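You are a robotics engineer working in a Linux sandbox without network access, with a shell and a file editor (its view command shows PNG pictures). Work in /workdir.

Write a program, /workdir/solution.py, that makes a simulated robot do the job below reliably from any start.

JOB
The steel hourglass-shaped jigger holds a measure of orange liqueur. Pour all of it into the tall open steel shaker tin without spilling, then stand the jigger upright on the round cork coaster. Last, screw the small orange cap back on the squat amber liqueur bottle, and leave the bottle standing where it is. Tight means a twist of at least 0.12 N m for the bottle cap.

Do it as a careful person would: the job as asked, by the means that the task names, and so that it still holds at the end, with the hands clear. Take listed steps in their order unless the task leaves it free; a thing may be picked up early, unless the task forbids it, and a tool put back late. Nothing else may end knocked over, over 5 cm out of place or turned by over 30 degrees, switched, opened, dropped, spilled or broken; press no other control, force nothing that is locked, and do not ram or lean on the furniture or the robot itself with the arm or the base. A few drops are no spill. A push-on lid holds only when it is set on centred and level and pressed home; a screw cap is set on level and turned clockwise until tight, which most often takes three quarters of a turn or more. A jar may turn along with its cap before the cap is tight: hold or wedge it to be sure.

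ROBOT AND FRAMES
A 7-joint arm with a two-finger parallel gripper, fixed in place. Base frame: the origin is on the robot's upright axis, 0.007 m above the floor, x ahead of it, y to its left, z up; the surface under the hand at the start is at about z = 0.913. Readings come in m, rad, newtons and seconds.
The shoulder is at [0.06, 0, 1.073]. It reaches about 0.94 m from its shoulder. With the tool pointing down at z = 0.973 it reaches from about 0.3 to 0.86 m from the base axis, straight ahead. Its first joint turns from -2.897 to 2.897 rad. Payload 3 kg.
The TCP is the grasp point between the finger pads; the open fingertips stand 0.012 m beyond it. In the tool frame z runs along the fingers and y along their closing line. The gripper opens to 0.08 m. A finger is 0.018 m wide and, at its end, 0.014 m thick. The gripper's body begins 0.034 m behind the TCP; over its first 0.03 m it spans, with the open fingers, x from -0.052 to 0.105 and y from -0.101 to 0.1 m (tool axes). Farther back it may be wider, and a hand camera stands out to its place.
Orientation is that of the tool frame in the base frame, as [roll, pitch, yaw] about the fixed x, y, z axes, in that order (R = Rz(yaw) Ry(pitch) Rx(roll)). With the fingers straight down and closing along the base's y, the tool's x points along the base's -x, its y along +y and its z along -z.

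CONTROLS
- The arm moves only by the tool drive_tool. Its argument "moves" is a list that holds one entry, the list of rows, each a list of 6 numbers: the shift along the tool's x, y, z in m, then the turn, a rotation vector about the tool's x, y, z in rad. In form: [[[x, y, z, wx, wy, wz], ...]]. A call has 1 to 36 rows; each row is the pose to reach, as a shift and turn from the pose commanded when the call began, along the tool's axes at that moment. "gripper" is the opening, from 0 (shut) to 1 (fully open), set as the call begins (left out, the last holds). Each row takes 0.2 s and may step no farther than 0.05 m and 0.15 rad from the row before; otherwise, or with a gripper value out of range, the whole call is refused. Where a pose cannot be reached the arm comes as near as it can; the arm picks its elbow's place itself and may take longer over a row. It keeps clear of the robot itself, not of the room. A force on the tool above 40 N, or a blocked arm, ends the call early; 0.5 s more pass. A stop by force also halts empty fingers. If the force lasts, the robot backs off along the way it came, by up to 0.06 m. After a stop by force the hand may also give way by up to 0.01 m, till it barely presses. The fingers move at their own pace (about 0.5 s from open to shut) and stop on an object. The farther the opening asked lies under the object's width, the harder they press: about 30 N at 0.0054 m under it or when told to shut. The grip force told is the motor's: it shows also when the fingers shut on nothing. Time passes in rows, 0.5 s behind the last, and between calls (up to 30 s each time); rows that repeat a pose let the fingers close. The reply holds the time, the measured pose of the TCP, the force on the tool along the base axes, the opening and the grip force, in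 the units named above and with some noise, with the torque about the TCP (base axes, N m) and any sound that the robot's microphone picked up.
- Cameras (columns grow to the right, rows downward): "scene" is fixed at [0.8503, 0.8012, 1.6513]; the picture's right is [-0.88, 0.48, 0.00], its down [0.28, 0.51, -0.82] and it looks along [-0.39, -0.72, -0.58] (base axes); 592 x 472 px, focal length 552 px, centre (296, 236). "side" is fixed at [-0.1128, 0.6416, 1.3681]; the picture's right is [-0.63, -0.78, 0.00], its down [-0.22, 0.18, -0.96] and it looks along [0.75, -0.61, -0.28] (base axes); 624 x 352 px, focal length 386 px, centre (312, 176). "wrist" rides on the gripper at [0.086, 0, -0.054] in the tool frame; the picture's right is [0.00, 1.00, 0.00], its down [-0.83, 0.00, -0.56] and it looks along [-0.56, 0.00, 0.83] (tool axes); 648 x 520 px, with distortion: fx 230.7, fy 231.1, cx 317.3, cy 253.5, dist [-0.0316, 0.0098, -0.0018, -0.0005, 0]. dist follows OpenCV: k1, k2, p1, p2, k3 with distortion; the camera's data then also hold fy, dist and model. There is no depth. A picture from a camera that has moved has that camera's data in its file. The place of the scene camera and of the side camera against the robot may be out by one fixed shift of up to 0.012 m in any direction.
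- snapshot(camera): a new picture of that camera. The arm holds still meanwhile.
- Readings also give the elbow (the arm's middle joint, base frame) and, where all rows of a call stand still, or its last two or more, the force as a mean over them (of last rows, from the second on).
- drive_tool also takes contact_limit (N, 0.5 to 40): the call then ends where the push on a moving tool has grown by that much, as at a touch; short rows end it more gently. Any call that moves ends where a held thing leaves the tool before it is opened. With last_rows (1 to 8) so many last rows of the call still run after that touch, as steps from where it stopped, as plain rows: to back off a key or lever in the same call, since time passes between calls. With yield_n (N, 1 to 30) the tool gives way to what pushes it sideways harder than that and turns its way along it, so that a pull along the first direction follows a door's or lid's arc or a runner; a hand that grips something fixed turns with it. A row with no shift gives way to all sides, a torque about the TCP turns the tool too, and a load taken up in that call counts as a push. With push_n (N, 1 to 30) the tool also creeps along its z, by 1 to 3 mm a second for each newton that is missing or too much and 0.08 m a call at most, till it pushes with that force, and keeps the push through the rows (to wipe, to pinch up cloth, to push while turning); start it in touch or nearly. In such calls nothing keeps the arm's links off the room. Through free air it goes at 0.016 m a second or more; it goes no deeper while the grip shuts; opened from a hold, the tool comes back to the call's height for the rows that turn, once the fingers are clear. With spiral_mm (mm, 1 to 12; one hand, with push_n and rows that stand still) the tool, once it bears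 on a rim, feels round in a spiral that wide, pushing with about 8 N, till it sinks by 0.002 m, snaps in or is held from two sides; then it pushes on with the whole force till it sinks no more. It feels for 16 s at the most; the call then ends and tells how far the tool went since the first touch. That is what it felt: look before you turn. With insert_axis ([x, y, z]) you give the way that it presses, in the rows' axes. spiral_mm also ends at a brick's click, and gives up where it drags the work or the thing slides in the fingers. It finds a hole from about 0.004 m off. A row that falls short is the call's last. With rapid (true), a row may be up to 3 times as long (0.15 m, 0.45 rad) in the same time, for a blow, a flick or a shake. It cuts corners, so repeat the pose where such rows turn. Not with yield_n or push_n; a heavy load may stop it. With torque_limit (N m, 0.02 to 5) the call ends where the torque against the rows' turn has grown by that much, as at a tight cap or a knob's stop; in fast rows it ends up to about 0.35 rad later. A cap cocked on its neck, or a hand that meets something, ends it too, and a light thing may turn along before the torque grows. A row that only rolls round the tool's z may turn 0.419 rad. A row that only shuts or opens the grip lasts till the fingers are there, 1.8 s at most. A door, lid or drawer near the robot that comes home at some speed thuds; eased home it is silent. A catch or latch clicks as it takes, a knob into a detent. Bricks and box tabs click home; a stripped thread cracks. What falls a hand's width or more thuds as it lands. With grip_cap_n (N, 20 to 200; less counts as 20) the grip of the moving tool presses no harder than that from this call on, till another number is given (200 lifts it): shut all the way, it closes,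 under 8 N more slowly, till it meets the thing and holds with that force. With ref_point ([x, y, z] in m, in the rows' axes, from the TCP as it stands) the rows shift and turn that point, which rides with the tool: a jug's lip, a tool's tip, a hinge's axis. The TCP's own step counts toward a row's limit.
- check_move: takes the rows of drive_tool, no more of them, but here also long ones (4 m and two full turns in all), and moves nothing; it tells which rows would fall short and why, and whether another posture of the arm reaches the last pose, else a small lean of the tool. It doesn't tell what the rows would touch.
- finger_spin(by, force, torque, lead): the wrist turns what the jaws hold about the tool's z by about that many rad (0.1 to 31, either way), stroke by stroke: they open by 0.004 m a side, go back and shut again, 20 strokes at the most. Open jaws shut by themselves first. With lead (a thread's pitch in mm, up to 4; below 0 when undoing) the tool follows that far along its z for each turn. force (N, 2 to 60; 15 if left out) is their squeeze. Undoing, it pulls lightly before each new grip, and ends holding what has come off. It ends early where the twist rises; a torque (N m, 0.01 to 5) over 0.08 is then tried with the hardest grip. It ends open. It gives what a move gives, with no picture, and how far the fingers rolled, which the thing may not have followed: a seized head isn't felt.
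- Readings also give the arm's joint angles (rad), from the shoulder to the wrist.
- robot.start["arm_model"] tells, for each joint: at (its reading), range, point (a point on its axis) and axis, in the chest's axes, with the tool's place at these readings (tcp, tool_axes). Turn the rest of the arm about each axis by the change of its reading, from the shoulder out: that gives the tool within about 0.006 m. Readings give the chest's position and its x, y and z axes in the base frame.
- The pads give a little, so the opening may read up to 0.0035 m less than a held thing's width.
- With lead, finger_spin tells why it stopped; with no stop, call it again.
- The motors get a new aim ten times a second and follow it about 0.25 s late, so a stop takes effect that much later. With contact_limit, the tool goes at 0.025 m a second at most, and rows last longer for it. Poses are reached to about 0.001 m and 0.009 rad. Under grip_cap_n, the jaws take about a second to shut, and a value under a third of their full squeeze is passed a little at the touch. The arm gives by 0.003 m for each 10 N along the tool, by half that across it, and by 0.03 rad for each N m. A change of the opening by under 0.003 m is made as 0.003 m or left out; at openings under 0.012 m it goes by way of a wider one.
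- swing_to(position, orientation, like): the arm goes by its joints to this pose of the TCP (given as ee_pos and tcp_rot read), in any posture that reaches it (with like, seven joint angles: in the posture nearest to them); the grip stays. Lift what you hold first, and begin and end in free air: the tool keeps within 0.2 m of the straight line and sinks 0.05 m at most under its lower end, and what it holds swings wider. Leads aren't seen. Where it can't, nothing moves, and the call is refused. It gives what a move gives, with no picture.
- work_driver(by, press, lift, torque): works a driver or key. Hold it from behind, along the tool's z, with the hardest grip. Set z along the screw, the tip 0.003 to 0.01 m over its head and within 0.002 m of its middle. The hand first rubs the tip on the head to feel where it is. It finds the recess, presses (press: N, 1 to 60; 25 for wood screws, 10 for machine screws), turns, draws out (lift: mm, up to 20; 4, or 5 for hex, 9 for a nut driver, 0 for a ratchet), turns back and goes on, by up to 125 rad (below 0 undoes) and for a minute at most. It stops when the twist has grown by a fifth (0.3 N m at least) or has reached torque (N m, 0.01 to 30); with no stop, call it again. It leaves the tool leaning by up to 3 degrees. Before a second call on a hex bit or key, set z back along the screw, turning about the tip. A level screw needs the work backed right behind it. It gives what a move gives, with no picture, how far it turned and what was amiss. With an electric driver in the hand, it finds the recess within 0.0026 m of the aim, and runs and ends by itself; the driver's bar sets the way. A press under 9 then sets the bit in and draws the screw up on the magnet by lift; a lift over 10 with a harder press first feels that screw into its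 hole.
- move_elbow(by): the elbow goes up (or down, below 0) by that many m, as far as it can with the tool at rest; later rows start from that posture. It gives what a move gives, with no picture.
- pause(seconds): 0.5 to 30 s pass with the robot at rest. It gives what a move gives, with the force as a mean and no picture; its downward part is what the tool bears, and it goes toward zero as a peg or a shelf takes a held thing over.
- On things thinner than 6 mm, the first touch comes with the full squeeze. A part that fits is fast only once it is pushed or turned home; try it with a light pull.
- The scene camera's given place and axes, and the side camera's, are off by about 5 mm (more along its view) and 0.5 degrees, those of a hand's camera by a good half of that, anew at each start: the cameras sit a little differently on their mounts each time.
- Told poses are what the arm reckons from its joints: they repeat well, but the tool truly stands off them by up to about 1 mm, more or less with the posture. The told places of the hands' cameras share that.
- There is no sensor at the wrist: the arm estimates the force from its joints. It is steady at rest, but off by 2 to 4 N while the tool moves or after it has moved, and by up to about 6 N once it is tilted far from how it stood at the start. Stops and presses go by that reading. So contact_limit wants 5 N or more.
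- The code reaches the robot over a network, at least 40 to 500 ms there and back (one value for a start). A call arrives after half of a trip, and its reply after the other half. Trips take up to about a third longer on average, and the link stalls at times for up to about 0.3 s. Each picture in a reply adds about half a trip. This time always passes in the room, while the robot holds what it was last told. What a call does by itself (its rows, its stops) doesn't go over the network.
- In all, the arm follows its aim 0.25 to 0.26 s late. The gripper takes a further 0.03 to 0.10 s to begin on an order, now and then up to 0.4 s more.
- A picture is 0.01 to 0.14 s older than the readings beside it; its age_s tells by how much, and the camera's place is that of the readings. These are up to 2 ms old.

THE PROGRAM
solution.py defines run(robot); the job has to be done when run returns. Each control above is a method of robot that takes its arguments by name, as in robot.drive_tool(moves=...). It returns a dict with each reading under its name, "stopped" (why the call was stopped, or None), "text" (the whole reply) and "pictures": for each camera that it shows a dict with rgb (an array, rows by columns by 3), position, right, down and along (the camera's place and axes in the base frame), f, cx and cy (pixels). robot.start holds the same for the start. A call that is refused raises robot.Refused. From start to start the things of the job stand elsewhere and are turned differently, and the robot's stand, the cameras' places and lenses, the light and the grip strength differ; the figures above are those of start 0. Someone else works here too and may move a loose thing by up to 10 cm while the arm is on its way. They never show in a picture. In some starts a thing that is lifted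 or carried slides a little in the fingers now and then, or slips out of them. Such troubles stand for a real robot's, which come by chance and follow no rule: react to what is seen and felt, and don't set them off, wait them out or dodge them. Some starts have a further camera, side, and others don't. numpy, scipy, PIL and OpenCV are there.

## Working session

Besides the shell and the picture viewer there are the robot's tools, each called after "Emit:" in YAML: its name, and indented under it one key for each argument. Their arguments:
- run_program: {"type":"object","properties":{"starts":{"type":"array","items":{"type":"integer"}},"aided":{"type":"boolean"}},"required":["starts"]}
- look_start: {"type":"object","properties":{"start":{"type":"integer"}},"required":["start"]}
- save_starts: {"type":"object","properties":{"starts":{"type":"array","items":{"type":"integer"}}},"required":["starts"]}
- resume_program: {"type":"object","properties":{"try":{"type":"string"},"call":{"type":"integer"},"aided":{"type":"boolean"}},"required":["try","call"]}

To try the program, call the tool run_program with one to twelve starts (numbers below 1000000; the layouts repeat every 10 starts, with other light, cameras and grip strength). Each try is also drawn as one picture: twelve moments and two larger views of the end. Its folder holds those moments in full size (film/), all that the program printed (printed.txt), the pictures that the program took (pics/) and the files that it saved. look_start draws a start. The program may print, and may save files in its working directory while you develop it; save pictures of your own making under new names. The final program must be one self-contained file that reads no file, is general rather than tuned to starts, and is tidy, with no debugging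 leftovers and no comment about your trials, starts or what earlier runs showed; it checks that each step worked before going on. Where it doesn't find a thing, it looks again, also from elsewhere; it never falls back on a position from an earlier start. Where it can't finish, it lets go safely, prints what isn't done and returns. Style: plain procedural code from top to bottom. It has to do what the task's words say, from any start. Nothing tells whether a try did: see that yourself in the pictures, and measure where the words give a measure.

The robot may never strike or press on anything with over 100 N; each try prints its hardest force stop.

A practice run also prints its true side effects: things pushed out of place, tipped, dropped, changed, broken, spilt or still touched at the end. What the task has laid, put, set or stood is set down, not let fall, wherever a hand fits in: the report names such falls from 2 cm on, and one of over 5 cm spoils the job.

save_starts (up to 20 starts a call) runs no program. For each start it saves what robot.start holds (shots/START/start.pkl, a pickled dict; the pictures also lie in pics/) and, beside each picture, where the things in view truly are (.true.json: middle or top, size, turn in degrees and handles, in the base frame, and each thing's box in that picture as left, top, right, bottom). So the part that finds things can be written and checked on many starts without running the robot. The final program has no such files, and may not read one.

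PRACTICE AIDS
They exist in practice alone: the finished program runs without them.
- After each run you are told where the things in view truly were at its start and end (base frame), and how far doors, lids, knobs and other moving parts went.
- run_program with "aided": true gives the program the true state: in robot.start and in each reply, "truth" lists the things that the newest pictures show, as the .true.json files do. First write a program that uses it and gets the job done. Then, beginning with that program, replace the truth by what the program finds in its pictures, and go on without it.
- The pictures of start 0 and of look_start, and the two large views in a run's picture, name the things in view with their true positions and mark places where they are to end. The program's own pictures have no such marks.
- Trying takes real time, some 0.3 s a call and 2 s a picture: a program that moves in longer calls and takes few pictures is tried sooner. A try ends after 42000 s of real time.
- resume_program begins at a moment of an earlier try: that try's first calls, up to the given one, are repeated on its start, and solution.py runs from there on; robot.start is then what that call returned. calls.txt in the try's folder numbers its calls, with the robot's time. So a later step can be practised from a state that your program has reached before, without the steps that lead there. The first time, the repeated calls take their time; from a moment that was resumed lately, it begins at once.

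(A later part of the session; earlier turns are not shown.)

View /workdir/runs/015_start19/film.png

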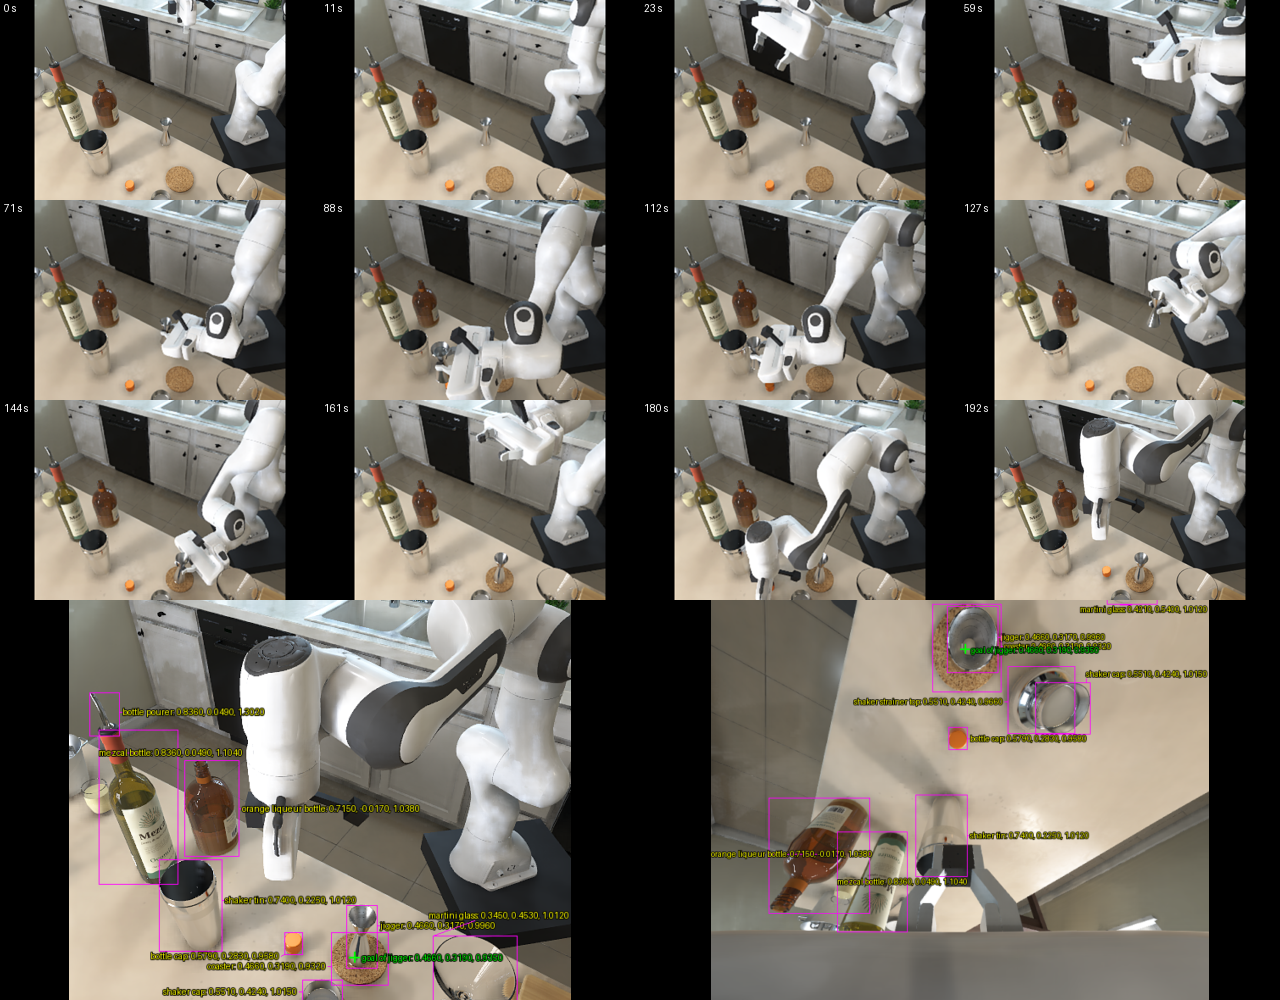

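```bash
cd /workdir; wc -l dev/parts/*; cat dev/mk.sh; cat dev/parts/10_head.py dev/parts/20_arm.py dev/parts/30_move.py
```

```text
   28 dev/parts/10_head.py
  209 dev/parts/20_arm.py
  140 dev/parts/30_move.py
  126 dev/parts/40_see.py
  187 dev/parts/50_find.py
  201 dev/parts/60_plan.py
  144 dev/parts/70_look.py
  200 dev/parts/80_job.py
 1235 total
#!/bin/bash
cd /workdir; cat dev/parts/[1-8]*.py > dev/core.py
"""Pour the jigger into the shaker tin, stand it on the coaster, and cap the liqueur bottle.

Every thing on the counter is a solid of revolution of known outline. The hand camera finds
them, paths are checked against them with a model of the arm, and each step is looked at or
felt before the next one begins. A thing's place is the middle of its foot, in the base frame.
"""
import cv2
import numpy as np
from scipy import ndimage
from scipy.optimize import least_squares
from scipy.spatial.transform import Rotation

UP = np.array([0.0, 0.0, 1.0])

# Outlines as (height, radius), from the foot up.
OUTLINE = {
    "jigger": [(0, 0.0212), (0.0775, 0.0085), (0.1217, 0.0228)],
    "tin": [(0, 0.0303), (0.07, 0.0385), (0.115, 0.0418), (0.14, 0.043), (0.166, 0.0435)],
    "coaster": [(0, 0.05), (0.006, 0.05)],
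    "cap": [(0, 0.0156), (0.0236, 0.0156)],
    "bottle": [(0, 0.046), (0.115, 0.048), (0.135, 0.046), (0.15, 0.042), (0.16, 0.036), (0.17, 0.023),
               (0.177, 0.0143), (0.193, 0.0143), (0.194, 0.0125), (0.218, 0.0125)],
    "mezcal": [(0, 0.037), (0.21, 0.038), (0.235, 0.034), (0.25, 0.025), (0.265, 0.015), (0.355, 0.016),
               (0.415, 0.028)],
    "strainer": [(0, 0.0465), (0.043, 0.044), (0.056, 0.028), (0.097, 0.029)],
    "martini": [(0, 0.036), (0.005, 0.036), (0.012, 0.01), (0.088, 0.01), (0.165, 0.055)],
    "pint": [(0, 0.03), (0.15, 0.0425)],
}

# The hand as balls (x, y, z, radius) in the tool frame: body, camera, box and wrist.
HAND_BALLS = np.array(
    [(0, y, -0.054, 0.022) for y in np.linspace(-0.081, 0.081, 11)]
    + [(0, y, -0.078, 0.028) for y in np.linspace(-0.077, 0.077, 7)]
    + [(0, y, -0.103, 0.034) for y in np.linspace(-0.073, 0.073, 5)]
    + [(x, y, -0.044, 0.012) for x in (-0.008, 0.008) for y in (-0.091, 0.091)]
    + [(0.095, 0, -0.067, 0.023), (0.058, 0, -0.086, 0.014), (-0.033, 0, -0.062, 0.031)]
    + [(0, 0, -0.135, 0.052), (0, 0, -0.18, 0.055), (0, 0, -0.235, 0.058), (0, -0.065, -0.125, 0.034)])
FINGER_BALLS = np.array([(0, 0.007, 0.003, 0.011), (0, 0.012, -0.011, 0.012), (0, 0.016, -0.026, 0.014)])
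# The forearm as balls (along it from the wrist, along the wrist's hinge, radius).
FOREARM_BALLS = np.array([(0, 0, 0.058), (0, 0.075, 0.06), (-0.07, 0.085, 0.042), (-0.13, 0.07, 0.042),
                          (-0.19, 0.025, 0.06), (-0.25, 0, 0.062), (-0.31, 0, 0.064)])
MAST = (-0.174, 0.175, 0.03)  # x, y and radius of the mast on the robot's stand
CRUISE = 0.5                  # at this height over the counter the hand is above everything
FAR = 0.08                    # gaps wider than this all count as wide


# ---------------------------------------------------------------- geometry

def turn(vector):
    return Rotation.from_rotvec(np.reshape(vector, (-1, 3))).as_matrix().reshape(np.shape(vector)[:-1] + (3, 3))


def turn_vector(rot):
    return Rotation.from_matrix(np.reshape(rot, (-1, 3, 3))).as_rotvec().reshape(np.shape(rot)[:-2] + (3,))


def yaw(angle):
    return turn(np.multiply.outer(angle, UP))


def inverse(rot):
    return np.swapaxes(rot, -1, -2)


def apply(rot, vector):
    return np.einsum("...ij,...j->...i", rot, vector)


def norm(vector):
    return np.linalg.norm(vector, axis=-1)


def unit(vector):
    return vector / (norm(vector)[..., None] + 1e-12)


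def angle_between(rot0, rot1):
    return norm(turn_vector(inverse(rot0) @ rot1))


def level(azimuth):
    return np.stack([np.cos(azimuth), np.sin(azimuth), np.zeros_like(azimuth)], -1)


def hand(azimuth, pitch, roll=0.0):
    """Tool axes for fingers that point along azimuth, pitch below level; with roll 0 the camera is on top."""
    tip = turn(np.multiply.outer(np.add(pitch, np.pi / 2), [0, 1.0, 0]))
    return yaw(azimuth) @ tip @ yaw(np.add(roll, np.pi))


def choices(*values):
    """All combinations of the given values, as one flat array for each."""
    return [a.ravel() for a in np.meshgrid(*values, indexing="ij")]


def kind_of(name):
    return name.split()[0]


def height_of(name):
    return OUTLINE[kind_of(name)][-1][0]


def bearing(job, point):
    offset = np.asarray(point) - job["arm"]["points"][0]
    return np.arctan2(offset[..., 1], offset[..., 0])


def between(pos0, rot0, pos1, rot1, count):
    """count poses on the straight way from one pose (left out) to another, along a new last pose axis."""
    share = np.arange(1, count + 1)[:, None] / count
    pos = pos0[..., None, :] + share * (pos1 - pos0)[..., None, :]
    rot = rot0[..., None, :, :] @ turn(share * turn_vector(inverse(rot0) @ rot1)[..., None, :])
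    shape = np.broadcast_shapes(pos.shape[:-1], rot.shape[:-2])
    return np.broadcast_to(pos, shape + (3,)), np.broadcast_to(rot, shape + (3, 3))


# ---------------------------------------------------------------- model of the arm

def read_arm(start):
    model = start["arm_model"]
    chest, frame = np.array(start["chest position"]), np.array(start["chest axes"])
    axes = unit(np.array(model["axis"]) @ frame)
    return {"at": np.array(model["at"]), "range": np.array(model["range"]).T, "axes": axes,
            "cross": np.cross(np.eye(3), axes[:, None]), "points": np.array(model["point"]) @ frame + chest,
            "tcp": np.array(model["tcp"]) @ frame + chest,
            "rot": turn(turn_vector((np.array(model["tool_axes"]) @ frame).T))}


def forward(arm, joints):
    """Tool pose, and a point and the axis of each joint, for any array of postures."""
    rot, shift, points, axes = np.eye(3), np.zeros(joints.shape[:-1] + (3,)), [], []
    for j in range(7):
        points.append(rot @ arm["points"][j] + shift)
        angle, cross = (joints[..., j] - arm["at"][j])[..., None, None], arm["cross"][j]
        rot = rot @ (np.eye(3) + np.sin(angle) * cross + (1 - np.cos(angle)) * (cross @ cross))
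        axes.append(rot @ arm["axes"][j])
        shift = points[-1] - rot @ arm["points"][j]
    return rot @ arm["tcp"] + shift, rot @ arm["rot"], np.stack(points, -2), np.stack(axes, -2)


def reach(arm, joints, pos, rot, rounds):
    """Nearest postures for the given poses, and their slack to the joint limits (below 0: out of reach)."""
    for i in range(rounds + 1):
        tcp, axes_now, points, axes = forward(arm, joints)
        off = rot @ inverse(axes_now)
        sine = (off - inverse(off))[..., [2, 0, 1], [1, 2, 0]]
        angle = np.arctan2(norm(sine), np.einsum("...ii", off) - 1)
        miss = np.concatenate([pos - tcp, 0.3 * angle[..., None] * unit(sine)], -1)
        if i == rounds:
            break
        jac = np.concatenate([np.cross(axes, tcp[..., None, :] - points), 0.3 * axes], -1)
        step = (jac @ np.linalg.solve(inverse(jac) @ jac + 2e-5 * np.eye(6), miss[..., None]))[..., 0]
        joints = np.clip(joints + step / np.maximum(1, np.abs(step).max(-1, keepdims=True) / 0.25), *arm["range"])
    slack = np.minimum(joints - arm["range"][0], arm["range"][1] - joints).min(-1)
    slack = np.minimum(slack, joints[..., 3] - 0.55)  # the elbow is stretched a little below this angle
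    return joints, np.where(norm(miss) < 0.002, slack, -1.0)


def follow(arm, joints, pos, rot):
    """Postures along paths (candidates by poses), as the arm takes them, and each path's least slack."""
    joints = np.broadcast_to(joints, (len(pos), 7))
    postures, least = [], np.full(len(pos), np.inf)
    for i in range(pos.shape[1]):
        joints, slack = reach(arm, joints, pos[:, i], rot[:, i], 3)
        postures.append(joints)
        least = np.minimum(least, slack)
    return np.stack(postures, 1), least


def postures_for(job, pos, rot, lean=0.0, wrist=0.0):
    """Postures for the given poses, the elbow leaning sideways by about lean, the forearm rolled by about wrist."""
    toward = bearing(job, pos - 0.2 * rot[..., 2])
    joints = np.zeros(np.shape(toward) + (7,)) + [0, 0.4, 0, 1.7, 0, 0.7, 0]
    joints[..., 0], joints[..., 2], joints[..., 4] = toward - 0.85 * lean, lean, wrist
    twist = inverse(forward(job["arm"], joints)[1]) @ rot
    angle = np.arctan2(twist[..., 1, 0] - twist[..., 0, 1], twist[..., 0, 0] + twist[..., 1, 1])
    middle = job["arm"]["range"][:, 6].mean()
    joints[..., 6] = (angle - middle + np.pi) % (2 * np.pi) - np.pi + middle
    return reach(job["arm"], joints, pos, rot, 22)


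def distance_table(outline):
    """Distance to a solid of revolution, by millimetres of height and of radius."""
    heights, radii = np.array(outline).T
    z, r = np.mgrid[0:600, 0:240] / 1000
    inside = (z <= heights[-1]) & (r <= np.interp(z, heights, radii))
    return (ndimage.distance_transform_edt(~inside) - ndimage.distance_transform_edt(inside)) / 1000


def gap_to(job, name, centres, radii):
    """Least gap between a thing and a set of balls, for any array of such sets."""
    table, place = job["tables"][kind_of(name)], job["things"][name]
    x, y, z = (np.subtract(centres[..., i], place[i], dtype=np.float32) for i in range(3))
    row = np.clip(z * 1000 + 0.5, 0, table.shape[0] - 1).astype(np.int32)
    column = np.minimum(np.sqrt(x * x + y * y) * 1000 + 0.5, table.shape[1] - 1).astype(np.int32)
    return (table.take(row * table.shape[1] + column) - radii).min(-1)


def hand_balls(pos, rot, opening, load=None):
    finger = FINGER_BALLS + [0, opening / 2, 0, 0]
    balls = np.vstack([HAND_BALLS, finger, finger * [1, -1, 1, 1]] + ([] if load is None else [load]))
    return pos[..., None, :] + balls[:, :3] @ inverse(rot), balls[:, 3]


def clearance(job, joints, opening, load=None, target=None):
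    """Least gap between the arm, with the balls of its load, and the room, for any array of postures.

    The fingers and the load may touch the counter and the target.
    """
    pos, rot, points, axes = forward(job["arm"], joints)
    centres, radii = hand_balls(pos, rot, opening, load)
    forearm = points[..., 5:6, :] + FOREARM_BALLS[:, :2] @ axes[..., 4:6, :]
    elbow = points[..., 3:4, :] + np.array([[-0.055], [0.055]]) * axes[..., 3:4, :]
    centres = np.concatenate([elbow, forearm, centres], -2)
    radii = np.concatenate([[0.07, 0.07], FOREARM_BALLS[:, 2], radii])
    body = 2 + len(FOREARM_BALLS) + len(HAND_BALLS)
    gap = (centres[..., :body, 2] - radii[:body]).min(-1) - job["counter"] + 0.008
    gap = np.minimum(gap, (norm(centres[..., :2] - MAST[:2]) - radii).min(-1) - MAST[2])
    for name in job["things"]:
        count = body if name == target else len(radii)
        gap = np.minimum(gap, gap_to(job, name, centres[..., :count, :], radii[:count]))
    return np.minimum(gap, FAR)


def strain(slack, gap):
    """Cost of coming near the joint limits or near the room; infinite where it cannot be."""
    cost = 2 * np.maximum(0, 1 - slack / 0.3) ** 2 + 6 * np.maximum(0, 1 - gap / 0.03) ** 2 + 3 * (FAR - gap)
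    return np.where((slack > 0.05) & (gap > 0.003), cost, np.inf)


def path_cost(job, joints, pos, rot, opening, load=None, target=None):
    """Strain along each of the paths, and the postures at their ends."""
    postures, slack = follow(job["arm"], joints, pos, rot)
    gap = np.zeros(len(pos))
    gap[slack > 0] = clearance(job, postures[slack > 0], opening, load, target).min(1)
    return strain(slack, gap), postures[:, -1]


# ---------------------------------------------------------------- moving

def tool(job):
    return np.array(job["now"]["ee_pos"]), Rotation.from_euler("xyz", job["now"]["tcp_rot"]).as_matrix()


def joints_now(job):
    return np.array(job["now"]["joint angles"])


def send(job, pos, rot, **options):
    """Drive through base-frame poses, one a row. Tells whether the call ran to its end."""
    pos0, rot0 = tool(job)
    rows = np.hstack([(pos - pos0) @ rot0, turn_vector(rot0.T @ rot)])
    job["now"] = job["robot"].drive_tool(moves=[rows.tolist()], **options)
    return not job["now"]["stopped"]


def glide(job, pos, rot, speed=0.2, spin=0.65, **options):
    """Go straight to a pose, easing in and out. Tells whether it got there unhindered."""
    while True:
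        pos0, rot0 = tool(job)
        twist = turn_vector(rot0.T @ rot)
        rows = max(norm(pos - pos0) / speed, norm(twist) / spin) / 0.2 * np.pi / 2
        parts = int(rows / 34) + 1
        count = int(rows / parts) + 2
        share = (1 - np.cos(np.pi * np.minimum(np.arange(1, count + 2) / count, 1)))[:, None] / 2 / parts
        if not send(job, pos0 + share * (pos - pos0), rot0 @ turn(share * twist), **options):
            return False
        if norm(tool(job)[0] - pos0 - (pos - pos0) / parts) > 0.01:
            return False
        if parts == 1:
            return True


def set_jaws(job, opening, rows=4, **options):
    job["now"] = job["robot"].drive_tool(moves=[[[0.0] * 6] * rows], gripper=opening / 0.08, **options)


def route_costs(job, joints, stops, opening, load):
    """Costs and last postures of candidate routes, given as a list of stops (positions, axes)."""
    pos, rot = forward(job["arm"], joints)[:2]
    first_gap = clearance(job, joints, opening, load)
    slack, gaps, length = np.inf, [], 0
    for pos1, rot1 in stops:
        steps = int(max(np.max(norm(pos1 - pos)) / 0.025, np.max(angle_between(rot, rot1)) / 0.1)) + 1
        postures, least = follow(job["arm"], joints, *between(pos, rot, pos1, rot1, steps))
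        gaps.append(clearance(job, postures, opening, load))
        crowding = np.mean(np.maximum(0, 1 - gaps[-1] / 0.05) ** 2, 1)
        length = length + (norm(pos1 - pos) + 0.1 * angle_between(rot, rot1)) * (1 + 40 * crowding)
        slack, joints, pos, rot = np.minimum(slack, least), postures[:, -1], pos1, rot1
    return length + strain(slack, np.hstack(gaps).min(1) + max(0, 0.005 - first_gap)), joints


def cheapest(cost, joints, stops):
    """Cost, stops and last posture of the best of candidate routes."""
    best = np.argmin(cost)
    return cost[best], [(pos[best], rot[best] if rot.ndim == 3 else rot) for pos, rot in stops], joints[best]


def raised(job, pos, rise, back):
    """Points higher than pos by rise, though not over cruising height, and nearer the robot by back."""
    point = pos - np.multiply.outer(back, level(bearing(job, pos)))
    point[..., 2] = np.maximum(pos[2], np.minimum(pos[2] + rise, job["counter"] + CRUISE))
    return point


def route_up(job, joints, opening, load=None):
    """The best route from a posture up to cruising height, with the tool's axes kept."""
    pos, rot = forward(job["arm"], joints)[:2]
    out = norm((pos - job["arm"]["points"][0])[:2])
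    rise, back, aside, radius = choices([0.02, 0.1, 0.2, 0.3], [0, 0.06, 0.15], [0, -0.08, 0.08], [0.4, 0.5, 0.6, 0.7])
    aside = np.outer(aside, level(bearing(job, pos) + np.pi / 2))
    stops = [(raised(job, pos, rise, back) + aside, rot), (raised(job, pos, 1.0, out - radius) + aside, rot)]
    return cheapest(*route_costs(job, joints, stops, opening, load), stops)


def routes_across(job, pos, rot, goal, goal_rot):
    """Candidate routes from one pose to another: up, across while turning, and down."""
    rise, back0, back1, bend, early = choices([0, 0.06, 0.14, 0.24, 0.4], [0, 0.1], [0, 0.12], [0, 0.12, -0.1],
                                              [0.5, 0.1, 0.9])
    top = max(pos[2], goal[2]) + rise
    first, last = raised(job, pos, top - pos[2], back0), raised(job, goal, top - goal[2], back1)
    middle = (first + last) / 2 - bend[:, None] * level(bearing(job, (first + last) / 2))
    half_turned = rot @ turn(np.outer(early, turn_vector(rot.T @ goal_rot)))
    return [(first, rot), (middle, half_turned), (last, goal_rot), (goal + 0 * last, goal_rot)]


def travel(job, stops):
    """Glide from stop to stop, more gently with something in the hand."""
    pace = {"speed": 0.13, "spin": 0.5} if job["hold"] else {}
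    for pos, rot in stops:
        pos0, rot0 = tool(job)
        if norm(pos - pos0) > 0.003 or angle_between(rot0, rot) > 0.015:
            if not glide(job, pos, rot, **pace):
                raise RuntimeError("the arm was held up on its way")


def go_up(job):
    if tool(job)[0][2] < job["counter"] + CRUISE - 0.02:
        cost, stops, _ = route_up(job, joints_now(job), job["now"]["opening"], load_of(job["hold"]))
        if np.isinf(cost):
            raise RuntimeError("there is no clear way up")
        travel(job, stops)


def swing(job, joints):
    """Change to another posture at cruising height, in short swings that stay over everything."""
    arm, start = job["arm"], joints_now(job)
    count = int(np.max(np.abs(joints - start) * [1, 1, 1, 1, 1, 1, 0.5]) / 0.7) + 1
    way = np.linspace(start, joints, count + 1)
    pos, rot = forward(arm, way)[:2]
    for extra in (0.0, 0.05, 0.1, 0.15):
        pos[1:-1, 2] = np.maximum(pos[1:-1, 2], job["counter"] + CRUISE + extra)
        way = reach(arm, way, pos, rot, 10)[0]
        gaps = clearance(job, np.linspace(way[:-1], way[1:], 12, axis=1).reshape(-1, 7), job["now"]["opening"])
        if gaps.min() >= 0.8 * min(gaps[0], gaps[-1], 0.04):
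            break
    else:
        raise RuntimeError("there is no clear way across")
    for posture in way[1:]:
        pos, rot = forward(arm, posture)[:2]
        try:
            job["now"] = job["robot"].swing_to(position=pos.tolist(), like=posture.tolist(),
                                               orientation=Rotation.from_matrix(rot).as_euler("xyz").tolist())
        except job["robot"].Refused:
            travel(job, [(pos, rot)])


def touch_down(job, pos, rot):
    """Go down slowly toward pos till something bears the hand. Tells whether it does."""
    for _ in range(6):
        height = tool(job)[0][2]
        if glide(job, pos, rot, speed=0.012, contact_limit=6):
            return False
        if height - tool(job)[0][2] < 0.0008:
            break
    return True
```

```bash
cd /workdir; cat dev/parts/40_see.py dev/parts/50_find.py
```

```text
# ---------------------------------------------------------------- pictures

# Where the hand camera is meant to sit in the tool frame, and its right, down and along as columns.
MOUNT = np.array([0.08745, 0.0, -0.0533])
MOUNT_AXES = np.array([[0, -0.82693, -0.5623], [1, 0, 0], [0, -0.5623, 0.82693]])
# Straight edges of an open finger and of the hand's body, from end to end, in mm of the tool frame.
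FINGER_EDGES = np.array([
    [(7.15, 41.50, 10.09), (7.22, 48.50, 10.17)], [(8.94, 48.91, -4.84), (8.91, 48.80, 7.16)],
    [(7.12, 47.72, -6.15), (-6.88, 47.69, -6.17)], [(-8.62, 41.00, -5.85), (-8.67, 46.50, -5.96)],
    [(8.91, 53.78, -4.84), (8.87, 53.65, 6.66)], [(9.03, 56.01, -7.83), (10.46, 63.99, -21.95)],
    [(-8.86, 48.20, -7.82), (-10.00, 54.67, -18.69)], [(-8.70, 39.86, -4.97), (-8.70, 39.81, -0.77)],
    [(10.54, 64.58, -24.04), (10.49, 64.56, -32.24)], [(15.99, 3.00, -35.09), (16.00, 60.00, -35.05)]]) / 1000


def project(view, points):
    """Pixels of base-frame points; those behind or far beside the camera land outside the picture."""
    local = (points - view["pos"]) @ view["rot"]
    depth = np.maximum(local[..., 2], 0.3 * norm(local[..., :2]) + 1e-9)
    x, y = local[..., 0] / depth, local[..., 1] / depth
    k1, k2, p1, p2, k3 = view["dist"]
    r = x * x + y * y
    gain = 1 + r * (k1 + r * (k2 + r * k3))
    bent = np.stack([x * gain + 2 * p1 * x * y + p2 * (r + 2 * x * x),
                     y * gain + 2 * p2 * x * y + p1 * (r + 2 * y * y)], -1)
    return bent * view["focal"] + view["centre"]


def sample(image, pixels):
    flat = pixels.reshape(-1, 2).astype(np.float32)
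    grid = np.pad(flat, ((0, 256 - len(flat) % 256), (0, 0))).reshape(-1, 256, 2)
    values = cv2.remap(image, grid, None, cv2.INTER_LINEAR)
    return values.reshape((-1,) + image.shape[2:])[:len(flat)].reshape(pixels.shape[:-1] + image.shape[2:])


def edge_tensor(rgb, blur):
    """Colour gradients as (strength, then the two parts that tell their doubled direction)."""
    smooth = np.sqrt(cv2.GaussianBlur(rgb, (0, 0), blur) + 0.02)
    gx, gy = (cv2.Scharr(smooth, -1, *order, scale=np.hypot(blur, 1) / 32) for order in ((1, 0), (0, 1)))
    return np.dstack([(gx * gx + gy * gy).mean(2), (gx * gx - gy * gy).mean(2), (2 * gx * gy).mean(2)])


def edge_field(tensor):
    """Direction of the edges, of length near 1 on any clear edge."""
    return tensor[..., 1:] / (tensor[..., :1] + 0.012 ** 2)


def make_view(picture):
    rgb = np.asarray(picture["rgb"], np.float32) / 255
    axes = turn(turn_vector(np.array([picture["right"], picture["down"], picture["along"]]).T))
    view = {"rgb": rgb, "told": (np.array(picture["position"]), axes), "pos": np.array(picture["position"]), "rot": axes,
            "focal": np.array([picture["f"], picture.get("fy", picture["f"])]),
            "centre": np.array([picture["cx"], picture["cy"]]), "dist": picture.get("dist", np.zeros(5)),
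            "tensor": edge_tensor(rgb, 0.7), "open": np.ones(rgb.shape[:2], np.float32)}
    view["field"] = edge_field(edge_tensor(rgb, 1.0))
    return view


def remount(view, pos, rot, error):
    return dict(view, pos=pos + rot @ error[:3], rot=rot @ turn(error[3:]))


def normals_of(view, points, tangents):
    along = unit(project(view, points + 0.0005 * tangents) - project(view, points))
    return along[..., ::-1] * [1, -1]


def doubled(normals):
    return np.stack([normals[..., 0] ** 2 - normals[..., 1] ** 2, 2 * normals[..., 0] * normals[..., 1]], -1)


def edge_support(view, points, tangents, shifts):
    """For each shift of the points: how well edges run along them, summed, and how many are in view."""
    pixels = project(view, points + shifts[:, None])
    seen = sample(view["open"], pixels)
    agree = (sample(view["field"], pixels) * doubled(normals_of(view, points, tangents))).sum(-1)
    return (agree * seen).sum(1), seen.sum(1)


def nearest_edges(view, points, tangents, span):
    """The edge that runs along each point within span pixels: its pixel, its normal and its weight."""
    pixels, normals = project(view, points), normals_of(view, points, tangents)
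    offsets = np.arange(-span - 1, span + 1.01, 0.25)
    tensor = sample(view["tensor"], pixels[:, None] + offsets[:, None] * normals[:, None])
    power = np.maximum(0, (tensor[..., 1:] * doubled(normals)[:, None]).sum(-1))
    power = np.sqrt(ndimage.gaussian_filter1d(power, 1.6, axis=1, mode="nearest"))
    before, at, after = power[:, :-2], power[:, 1:-1], power[:, 2:]
    merit = (at > before) * (at >= after) * at ** 2 / (at ** 2 + 0.025 ** 2)
    pick = np.arange(len(points)), np.argmax(merit * np.exp(-0.5 * (offsets[1:-1] / span) ** 2), 1)
    fraction = (before - after)[pick] / np.minimum((before - 2 * at + after)[pick], -1e-9) / 2
    found = pixels + (offsets[1:-1][pick[1]] + 0.25 * np.clip(fraction, -1, 1))[:, None] * normals
    return found, normals, merit[pick] * (sample(view["open"], found) > 0.99)


def fit_edges(model, guess, spread, spans=(3, 2, 1.5)):
    """Parameters near guess at which model(parameters), a list of (view, points, tangents), lies on edges."""
    values = guess
    for span in spans:
        targets = [nearest_edges(*part, span) for part in model(values)]

        def misfit(trial):
            parts = []
            for (view, points, _), (found, normals, weight) in zip(model(trial), targets):
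                miss = ((project(view, points) - found) * normals).sum(1) / (0.35 * span)
                parts.append(np.sign(miss) * np.sqrt(weight * np.log1p(miss ** 2)))
            return np.concatenate(parts + [(trial - guess) / spread])

        values = least_squares(misfit, values, x_scale=0.001, xtol=1e-6, ftol=1e-4, max_nfev=15).x
    return values


def finger_edges():
    ends = np.vstack([FINGER_EDGES, FINGER_EDGES * [1, -1, 1]])
    points = np.linspace(ends[:, 0], ends[:, 1], 7, axis=1).reshape(-1, 3)
    return points, np.repeat(unit(ends[:, 1] - ends[:, 0]), 7, 0)


def mount_error(views):
    """How the hand camera sits off its told place (shift, then turn), from the open fingers in its pictures."""
    points, tangents = finger_edges()
    shifts = np.stack(choices(np.arange(-11, 12), np.arange(-11, 12), np.arange(-15, 16)), 1) / 1000
    support = sum(edge_support(remount(view, MOUNT, MOUNT_AXES, np.zeros(6)), points[::2], tangents[::2],
                               -shifts @ MOUNT_AXES.T)[0] for view in views)
    return fit_edges(lambda error: [(remount(view, MOUNT, MOUNT_AXES, error), points, tangents) for view in views],
                     np.r_[shifts[np.argmax(support)], 0, 0, 0], np.repeat([0.01, 0.003], 3) / np.sqrt(len(views)))


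# ---------------------------------------------------------------- finding things

# Colours as least and greatest log(red / green), log(green / blue) and log(red), each against the counter's.
COLOURS = {
    "orange": [(0.28, 0.42, -0.9), (9, 9, 9)],
    "cork": [(0.08, 0.13, -0.8), (0.32, 0.55, 9)],
    "amber": [(0.11, 0.02, -9), (9, 9, -0.35)],
    "red": [(0.33, -9, -9), (9, 0.35, -0.2)],
    "olive": [(-9, 0.22, -9), (0.22, 9, -0.4)],
    "dark": [(-9, -9, -9), (0.08, 0.1, -0.95)],
    "steel": [(-9, -9, -1.3), (-0.03, -0.02, 9)],
}
# What each thing shows: heights of its ring edges, and patches of colour as (colour, height, radius).
RINGS = {"jigger": [0.1217, 0], "tin": [0.166], "coaster": [0.006], "cap": [0.0236, 0], "bottle": [0.218, 0],
         "mezcal": [0.35, 0], "strainer": [0.097, 0], "martini": [0.165, 0.003], "pint": [0.15]}
PATCHES = {"jigger": [("steel", 0.12, 0.012)], "tin": [("dark", 0.166, 0.03)], "coaster": [("cork", 0.006, 0.035)],
           "cap": [("orange", 0.014, 0.007)], "bottle": [("amber", 0.135, 0.03), ("amber", 0.19, 0.006)],
           "mezcal": [("red", 0.32, 0.007), ("olive", 0.235, 0.018)], "strainer": [("steel", 0.05, 0.032)],
           "martini": [], "pint": []}
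# How well a thing's edges and its colours must match for it to count as seen.
LEAST_LIKENESS = {"jigger": (0.24, 0.5), "tin": (0.35, 0.4), "coaster": (0.4, 0.55), "cap": (0.3, 0.6),
                  "bottle": (0.25, 0.35), "mezcal": (0.3, 0.3), "strainer": (0.28, 0), "martini": (0.25, 0),
                  "pint": (0.35, 0)}


def counter_colour(views):
    pixels = np.vstack([view["rgb"][::3, ::3][view["open"][::3, ::3] > 0] for view in views])
    light = pixels.mean(1)
    return np.median(pixels[light > np.percentile(light, 75)], 0)


def colour_match(job, rgb, colour):
    red, green, blue = np.moveaxis(np.log(rgb / job["colour"] + 0.04), -1, 0)
    tint = np.stack([red - green, green - blue, red], -1)
    least, greatest = COLOURS[colour]
    return np.clip(np.minimum(tint - least, greatest - tint).min(-1) / 0.05 + 0.5, 0, 1)


def hand_view(job, view, opening, hold=None):
    """A view of the hand camera, put in its true place, with the hand and its load masked out."""
    own = remount(view, MOUNT, MOUNT_AXES, job["mount"])
    mask = np.ones(view["open"].shape, np.uint8)
    pad = np.stack(choices([-0.009, 0.009], [0, 0.0145], [-0.007, 0.0115]), 1)
    shank = np.vstack([pad[::2] + [0, 0.001, 0], np.stack(choices([-0.011, 0.011], [0.008, 0.026], [-0.021, -0.036]), 1)])
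    blocks = [(block + [0, opening / 2, 0]) * [1, side, 1] for block in (pad, shank) for side in (-1, 1)]
    if hold:
        rings = [z * UP + r * level(np.arange(24) * np.pi / 12) for z, r in OUTLINE[hold["name"]]]
        blocks += [hold["foot"] + np.vstack(pair) @ uprighted(hold, hand(0.0, 0.8)) for pair in zip(rings, rings[1:])]
    for block in blocks:
        cv2.fillConvexPoly(mask, cv2.convexHull(project(own, block).round().astype(np.int32)), 0)
    mask[int(project(own, FINGER_EDGES[-1, 1] * [[1, 1, 1], [1, -1, 1]])[:, 1].min()) - 2:] = 0
    mask = cv2.erode(mask, np.ones((7, 7), np.uint8), borderValue=0)
    return dict(remount(view, *view["told"], job["mount"]), open=mask.astype(np.float32))


def hidden(job, kind, points, eye):
    """Which points, given like the eye from the foot of a thing, lie behind that thing."""
    steps = np.geomspace(0.004, 0.45, 45)[:, None]
    ray = points[:, None] + np.minimum(steps, norm(eye - points)[:, None, None]) * unit(eye - points)[:, None]
    heights, radii = np.array(OUTLINE[kind]).T
    return (norm(ray[..., :2]) < np.interp(ray[..., 2], heights, radii, 0, 0) - 0.0007).any(1)


def contour(job, kind, eye):
    """Points and directions of the edges that a thing shows to the eye, all given from its foot."""
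    heights, radii = np.array(OUTLINE[kind]).T
    z = np.tile(np.linspace(0.002, max(RINGS[kind]) - 0.002, int(6 * heights[-1] / radii.max()) + 1), 2)
    r = np.interp(z, heights, radii)
    slope = (np.interp(z + 1e-4, heights, radii) - r) / 1e-4
    cosine = (r + slope * (eye[2] - z)) / (norm(eye[:2]) + 1e-9)
    outward = level(np.arctan2(eye[1], eye[0]) + np.repeat([-1, 1], len(z) // 2) * np.arccos(np.clip(cosine, -1, 1)))
    flank = r[:, None] * outward + np.outer(z, UP)
    shown = np.abs(cosine) < 0.98
    points, tangents = [flank[shown]], [unit(np.cross(outward - np.outer(slope, UP), flank - eye))[shown]]
    outward = level(np.linspace(0, 2 * np.pi, 60, endpoint=False))
    for height in RINGS[kind]:
        points.append(np.interp(height, heights, radii) * outward + height * UP)
        tangents.append(np.cross(UP, outward))
    points, tangents = np.vstack(points), np.vstack(tangents)
    shown = ~hidden(job, kind, points, eye)
    return points[shown], tangents[shown]


def in_sight(job, name, points, eye):
    """Which base-frame points no other known thing hides from the eye."""
    shown = np.ones(len(points), bool)
    for other, place in job["things"].items():
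        if other != name:
            shown &= ~hidden(job, kind_of(other), points - place, eye - place)
    return shown


def contours(job, name, place, views):
    """For each view, the edges of a thing at place that nothing else hides: (view, points, directions)."""
    parts = []
    for view in views:
        points, tangents = contour(job, kind_of(name), view["pos"] - place)
        shown = in_sight(job, name, points + place, view["pos"])
        parts.append((view, points[shown] + place, tangents[shown]))
    return parts


def likeness(job, name, place, views):
    """How well the views show a thing at place: its edges (up to 1), its colours (up to 1), edge points seen."""
    agree, seen = np.sum([edge_support(*part, np.zeros((1, 3))) for part in contours(job, name, place, views)], 0)[:, 0]
    match, count = 0.0, 0.0
    for colour, height, radius in PATCHES[kind_of(name)]:
        points = place + height * UP + radius * np.sqrt(np.linspace(0.1, 1, 24))[:, None] * level(2.4 * np.arange(24))
        for view in views:
            pixels = project(view, points)
            weight = sample(view["open"], pixels) * in_sight(job, name, points, view["pos"])
            match, count = match + weight @ colour_match(job, sample(view["rgb"], pixels), colour), count + weight.sum()
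    return agree / (seen + 5), (match + 0.5) / (count + 1), seen


def refine(job, name, place, views, scope, leeway=0.0003):
    """The place within about scope at which a thing's edges fit the views; its height may give by leeway."""
    shifts = np.stack(choices(np.linspace(-scope, scope, 21), np.linspace(-scope, scope, 21), [0.0]), 1)
    agree, seen = np.sum([edge_support(*part, shifts) for part in contours(job, name, place, views)], 0)
    place = place + shifts[np.argmax(agree / (seen + 20) - norm(shifts))]
    parts = contours(job, name, place, views)
    return place + fit_edges(lambda shift: [(view, points + shift, tangents) for view, points, tangents in parts],
                             np.zeros(3), np.array([0.003, 0.003, leeway]))


def evidence(job, kind, views, grid):
    """For each place of a level grid, how much its top ring and its colours speak for a thing standing there."""
    step = norm(grid[0, 1] - grid[0, 0])
    heights, radii = np.array(OUTLINE[kind]).T
    rows, columns = np.mgrid[-22:23, -22:23] * step
    away, direction = np.hypot(rows, columns), doubled(unit(np.dstack([columns, rows])))
    total = 0
    for colour, height, radius in [(None, RINGS[kind][0], np.interp(RINGS[kind][0], heights, radii))] + PATCHES[kind]:
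        kernel = 1.0 * (away <= radius) if colour else np.exp(-0.5 * ((away - radius) / 0.002) ** 2)
        kernel /= kernel.sum()
        votes, seen = 0, 0
        for view in views:
            pixels = project(view, grid + height * UP)
            flat, mask = sample(view["rgb"], pixels), sample(view["open"], pixels)
            vote = colour_match(job, flat, colour)[..., None] if colour else edge_field(edge_tensor(flat, 0.6))
            votes, seen = votes + vote * mask[..., None], seen + mask
        kernels = [kernel] if colour else [kernel * direction[..., 0], kernel * direction[..., 1]]
        votes = sum(cv2.filter2D(votes[..., i], -1, k) for i, k in enumerate(kernels))
        total = total + (0.4 if colour == "steel" else 1) * votes / (cv2.filter2D(seen, -1, kernel) + 1.5)
    return total


def candidates(job, name, views, centre, count=5, leeway=0.0003):
    """The likeliest places of a thing round centre, best first, each with its edge and colour likeness."""
    rows, columns = np.mgrid[-0.75:0.75:0.0035, -0.75:0.75:0.0035]
    grid = np.dstack([columns + centre[0], rows + centre[1], np.full(rows.shape, job["counter"])])
    votes = evidence(job, kind_of(name), views, grid)
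    for other, place in job["things"].items():
        if other not in (name, "coaster"):
            votes[norm(grid - place) < OUTLINE[kind_of(other)][0][1] + OUTLINE[kind_of(name)][0][1] - 0.005] = 0
    found = []
    for _ in range(count):
        place = grid[np.unravel_index(np.argmax(votes), votes.shape)]
        votes[norm(grid - place) < OUTLINE[kind_of(name)][0][1]] = 0
        place = refine(job, name, place, views, 0.012, leeway)
        found.append((place,) + likeness(job, name, place, views)[:2])
    return sorted(found, key=lambda entry: -entry[1] * min(1, 0.3 + 1.4 * entry[2]))


def fit_together(job, views):
    """Fit the camera's mount, the counter's height and the things' places at once to views with open fingers."""
    names = [name for name in ("coaster", "tin", "bottle", "mezcal", "jigger") if name in job["things"]]
    parts = [contours(job, name, job["things"][name], views) for name in names]
    fingers, whole = finger_edges(), [dict(view, open=np.ones_like(view["open"])) for view in views]
    merged = [(view, np.vstack([part[i][1] for part in parts]), np.vstack([part[i][2] for part in parts]),
               np.repeat(np.arange(len(names)), [len(part[i][1]) for part in parts])) for i, view in enumerate(views)]

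    def shifts(values):
        return np.c_[values[7:].reshape(-1, 2), values[6] - np.array([job["things"][name][2] for name in names])]

    def model(values):
        return ([(remount(view, MOUNT, MOUNT_AXES, values[:6]), *fingers) for view in whole]
                + [(remount(view, *view["told"], values[:6]), points + shifts(values)[owner], tangents)
                   for view, points, tangents, owner in merged])

    guess = np.r_[job["mount"], job["counter"], np.zeros(2 * len(names))]
    values = fit_edges(model, guess, np.r_[np.repeat([0.003, 0.001], 3), np.full(len(guess) - 6, 0.01)])
    job["mount"], job["counter"] = values[:6], values[6]
    for name, shift in zip(names, shifts(values)):
        job["things"][name] = job["things"][name] + shift
```

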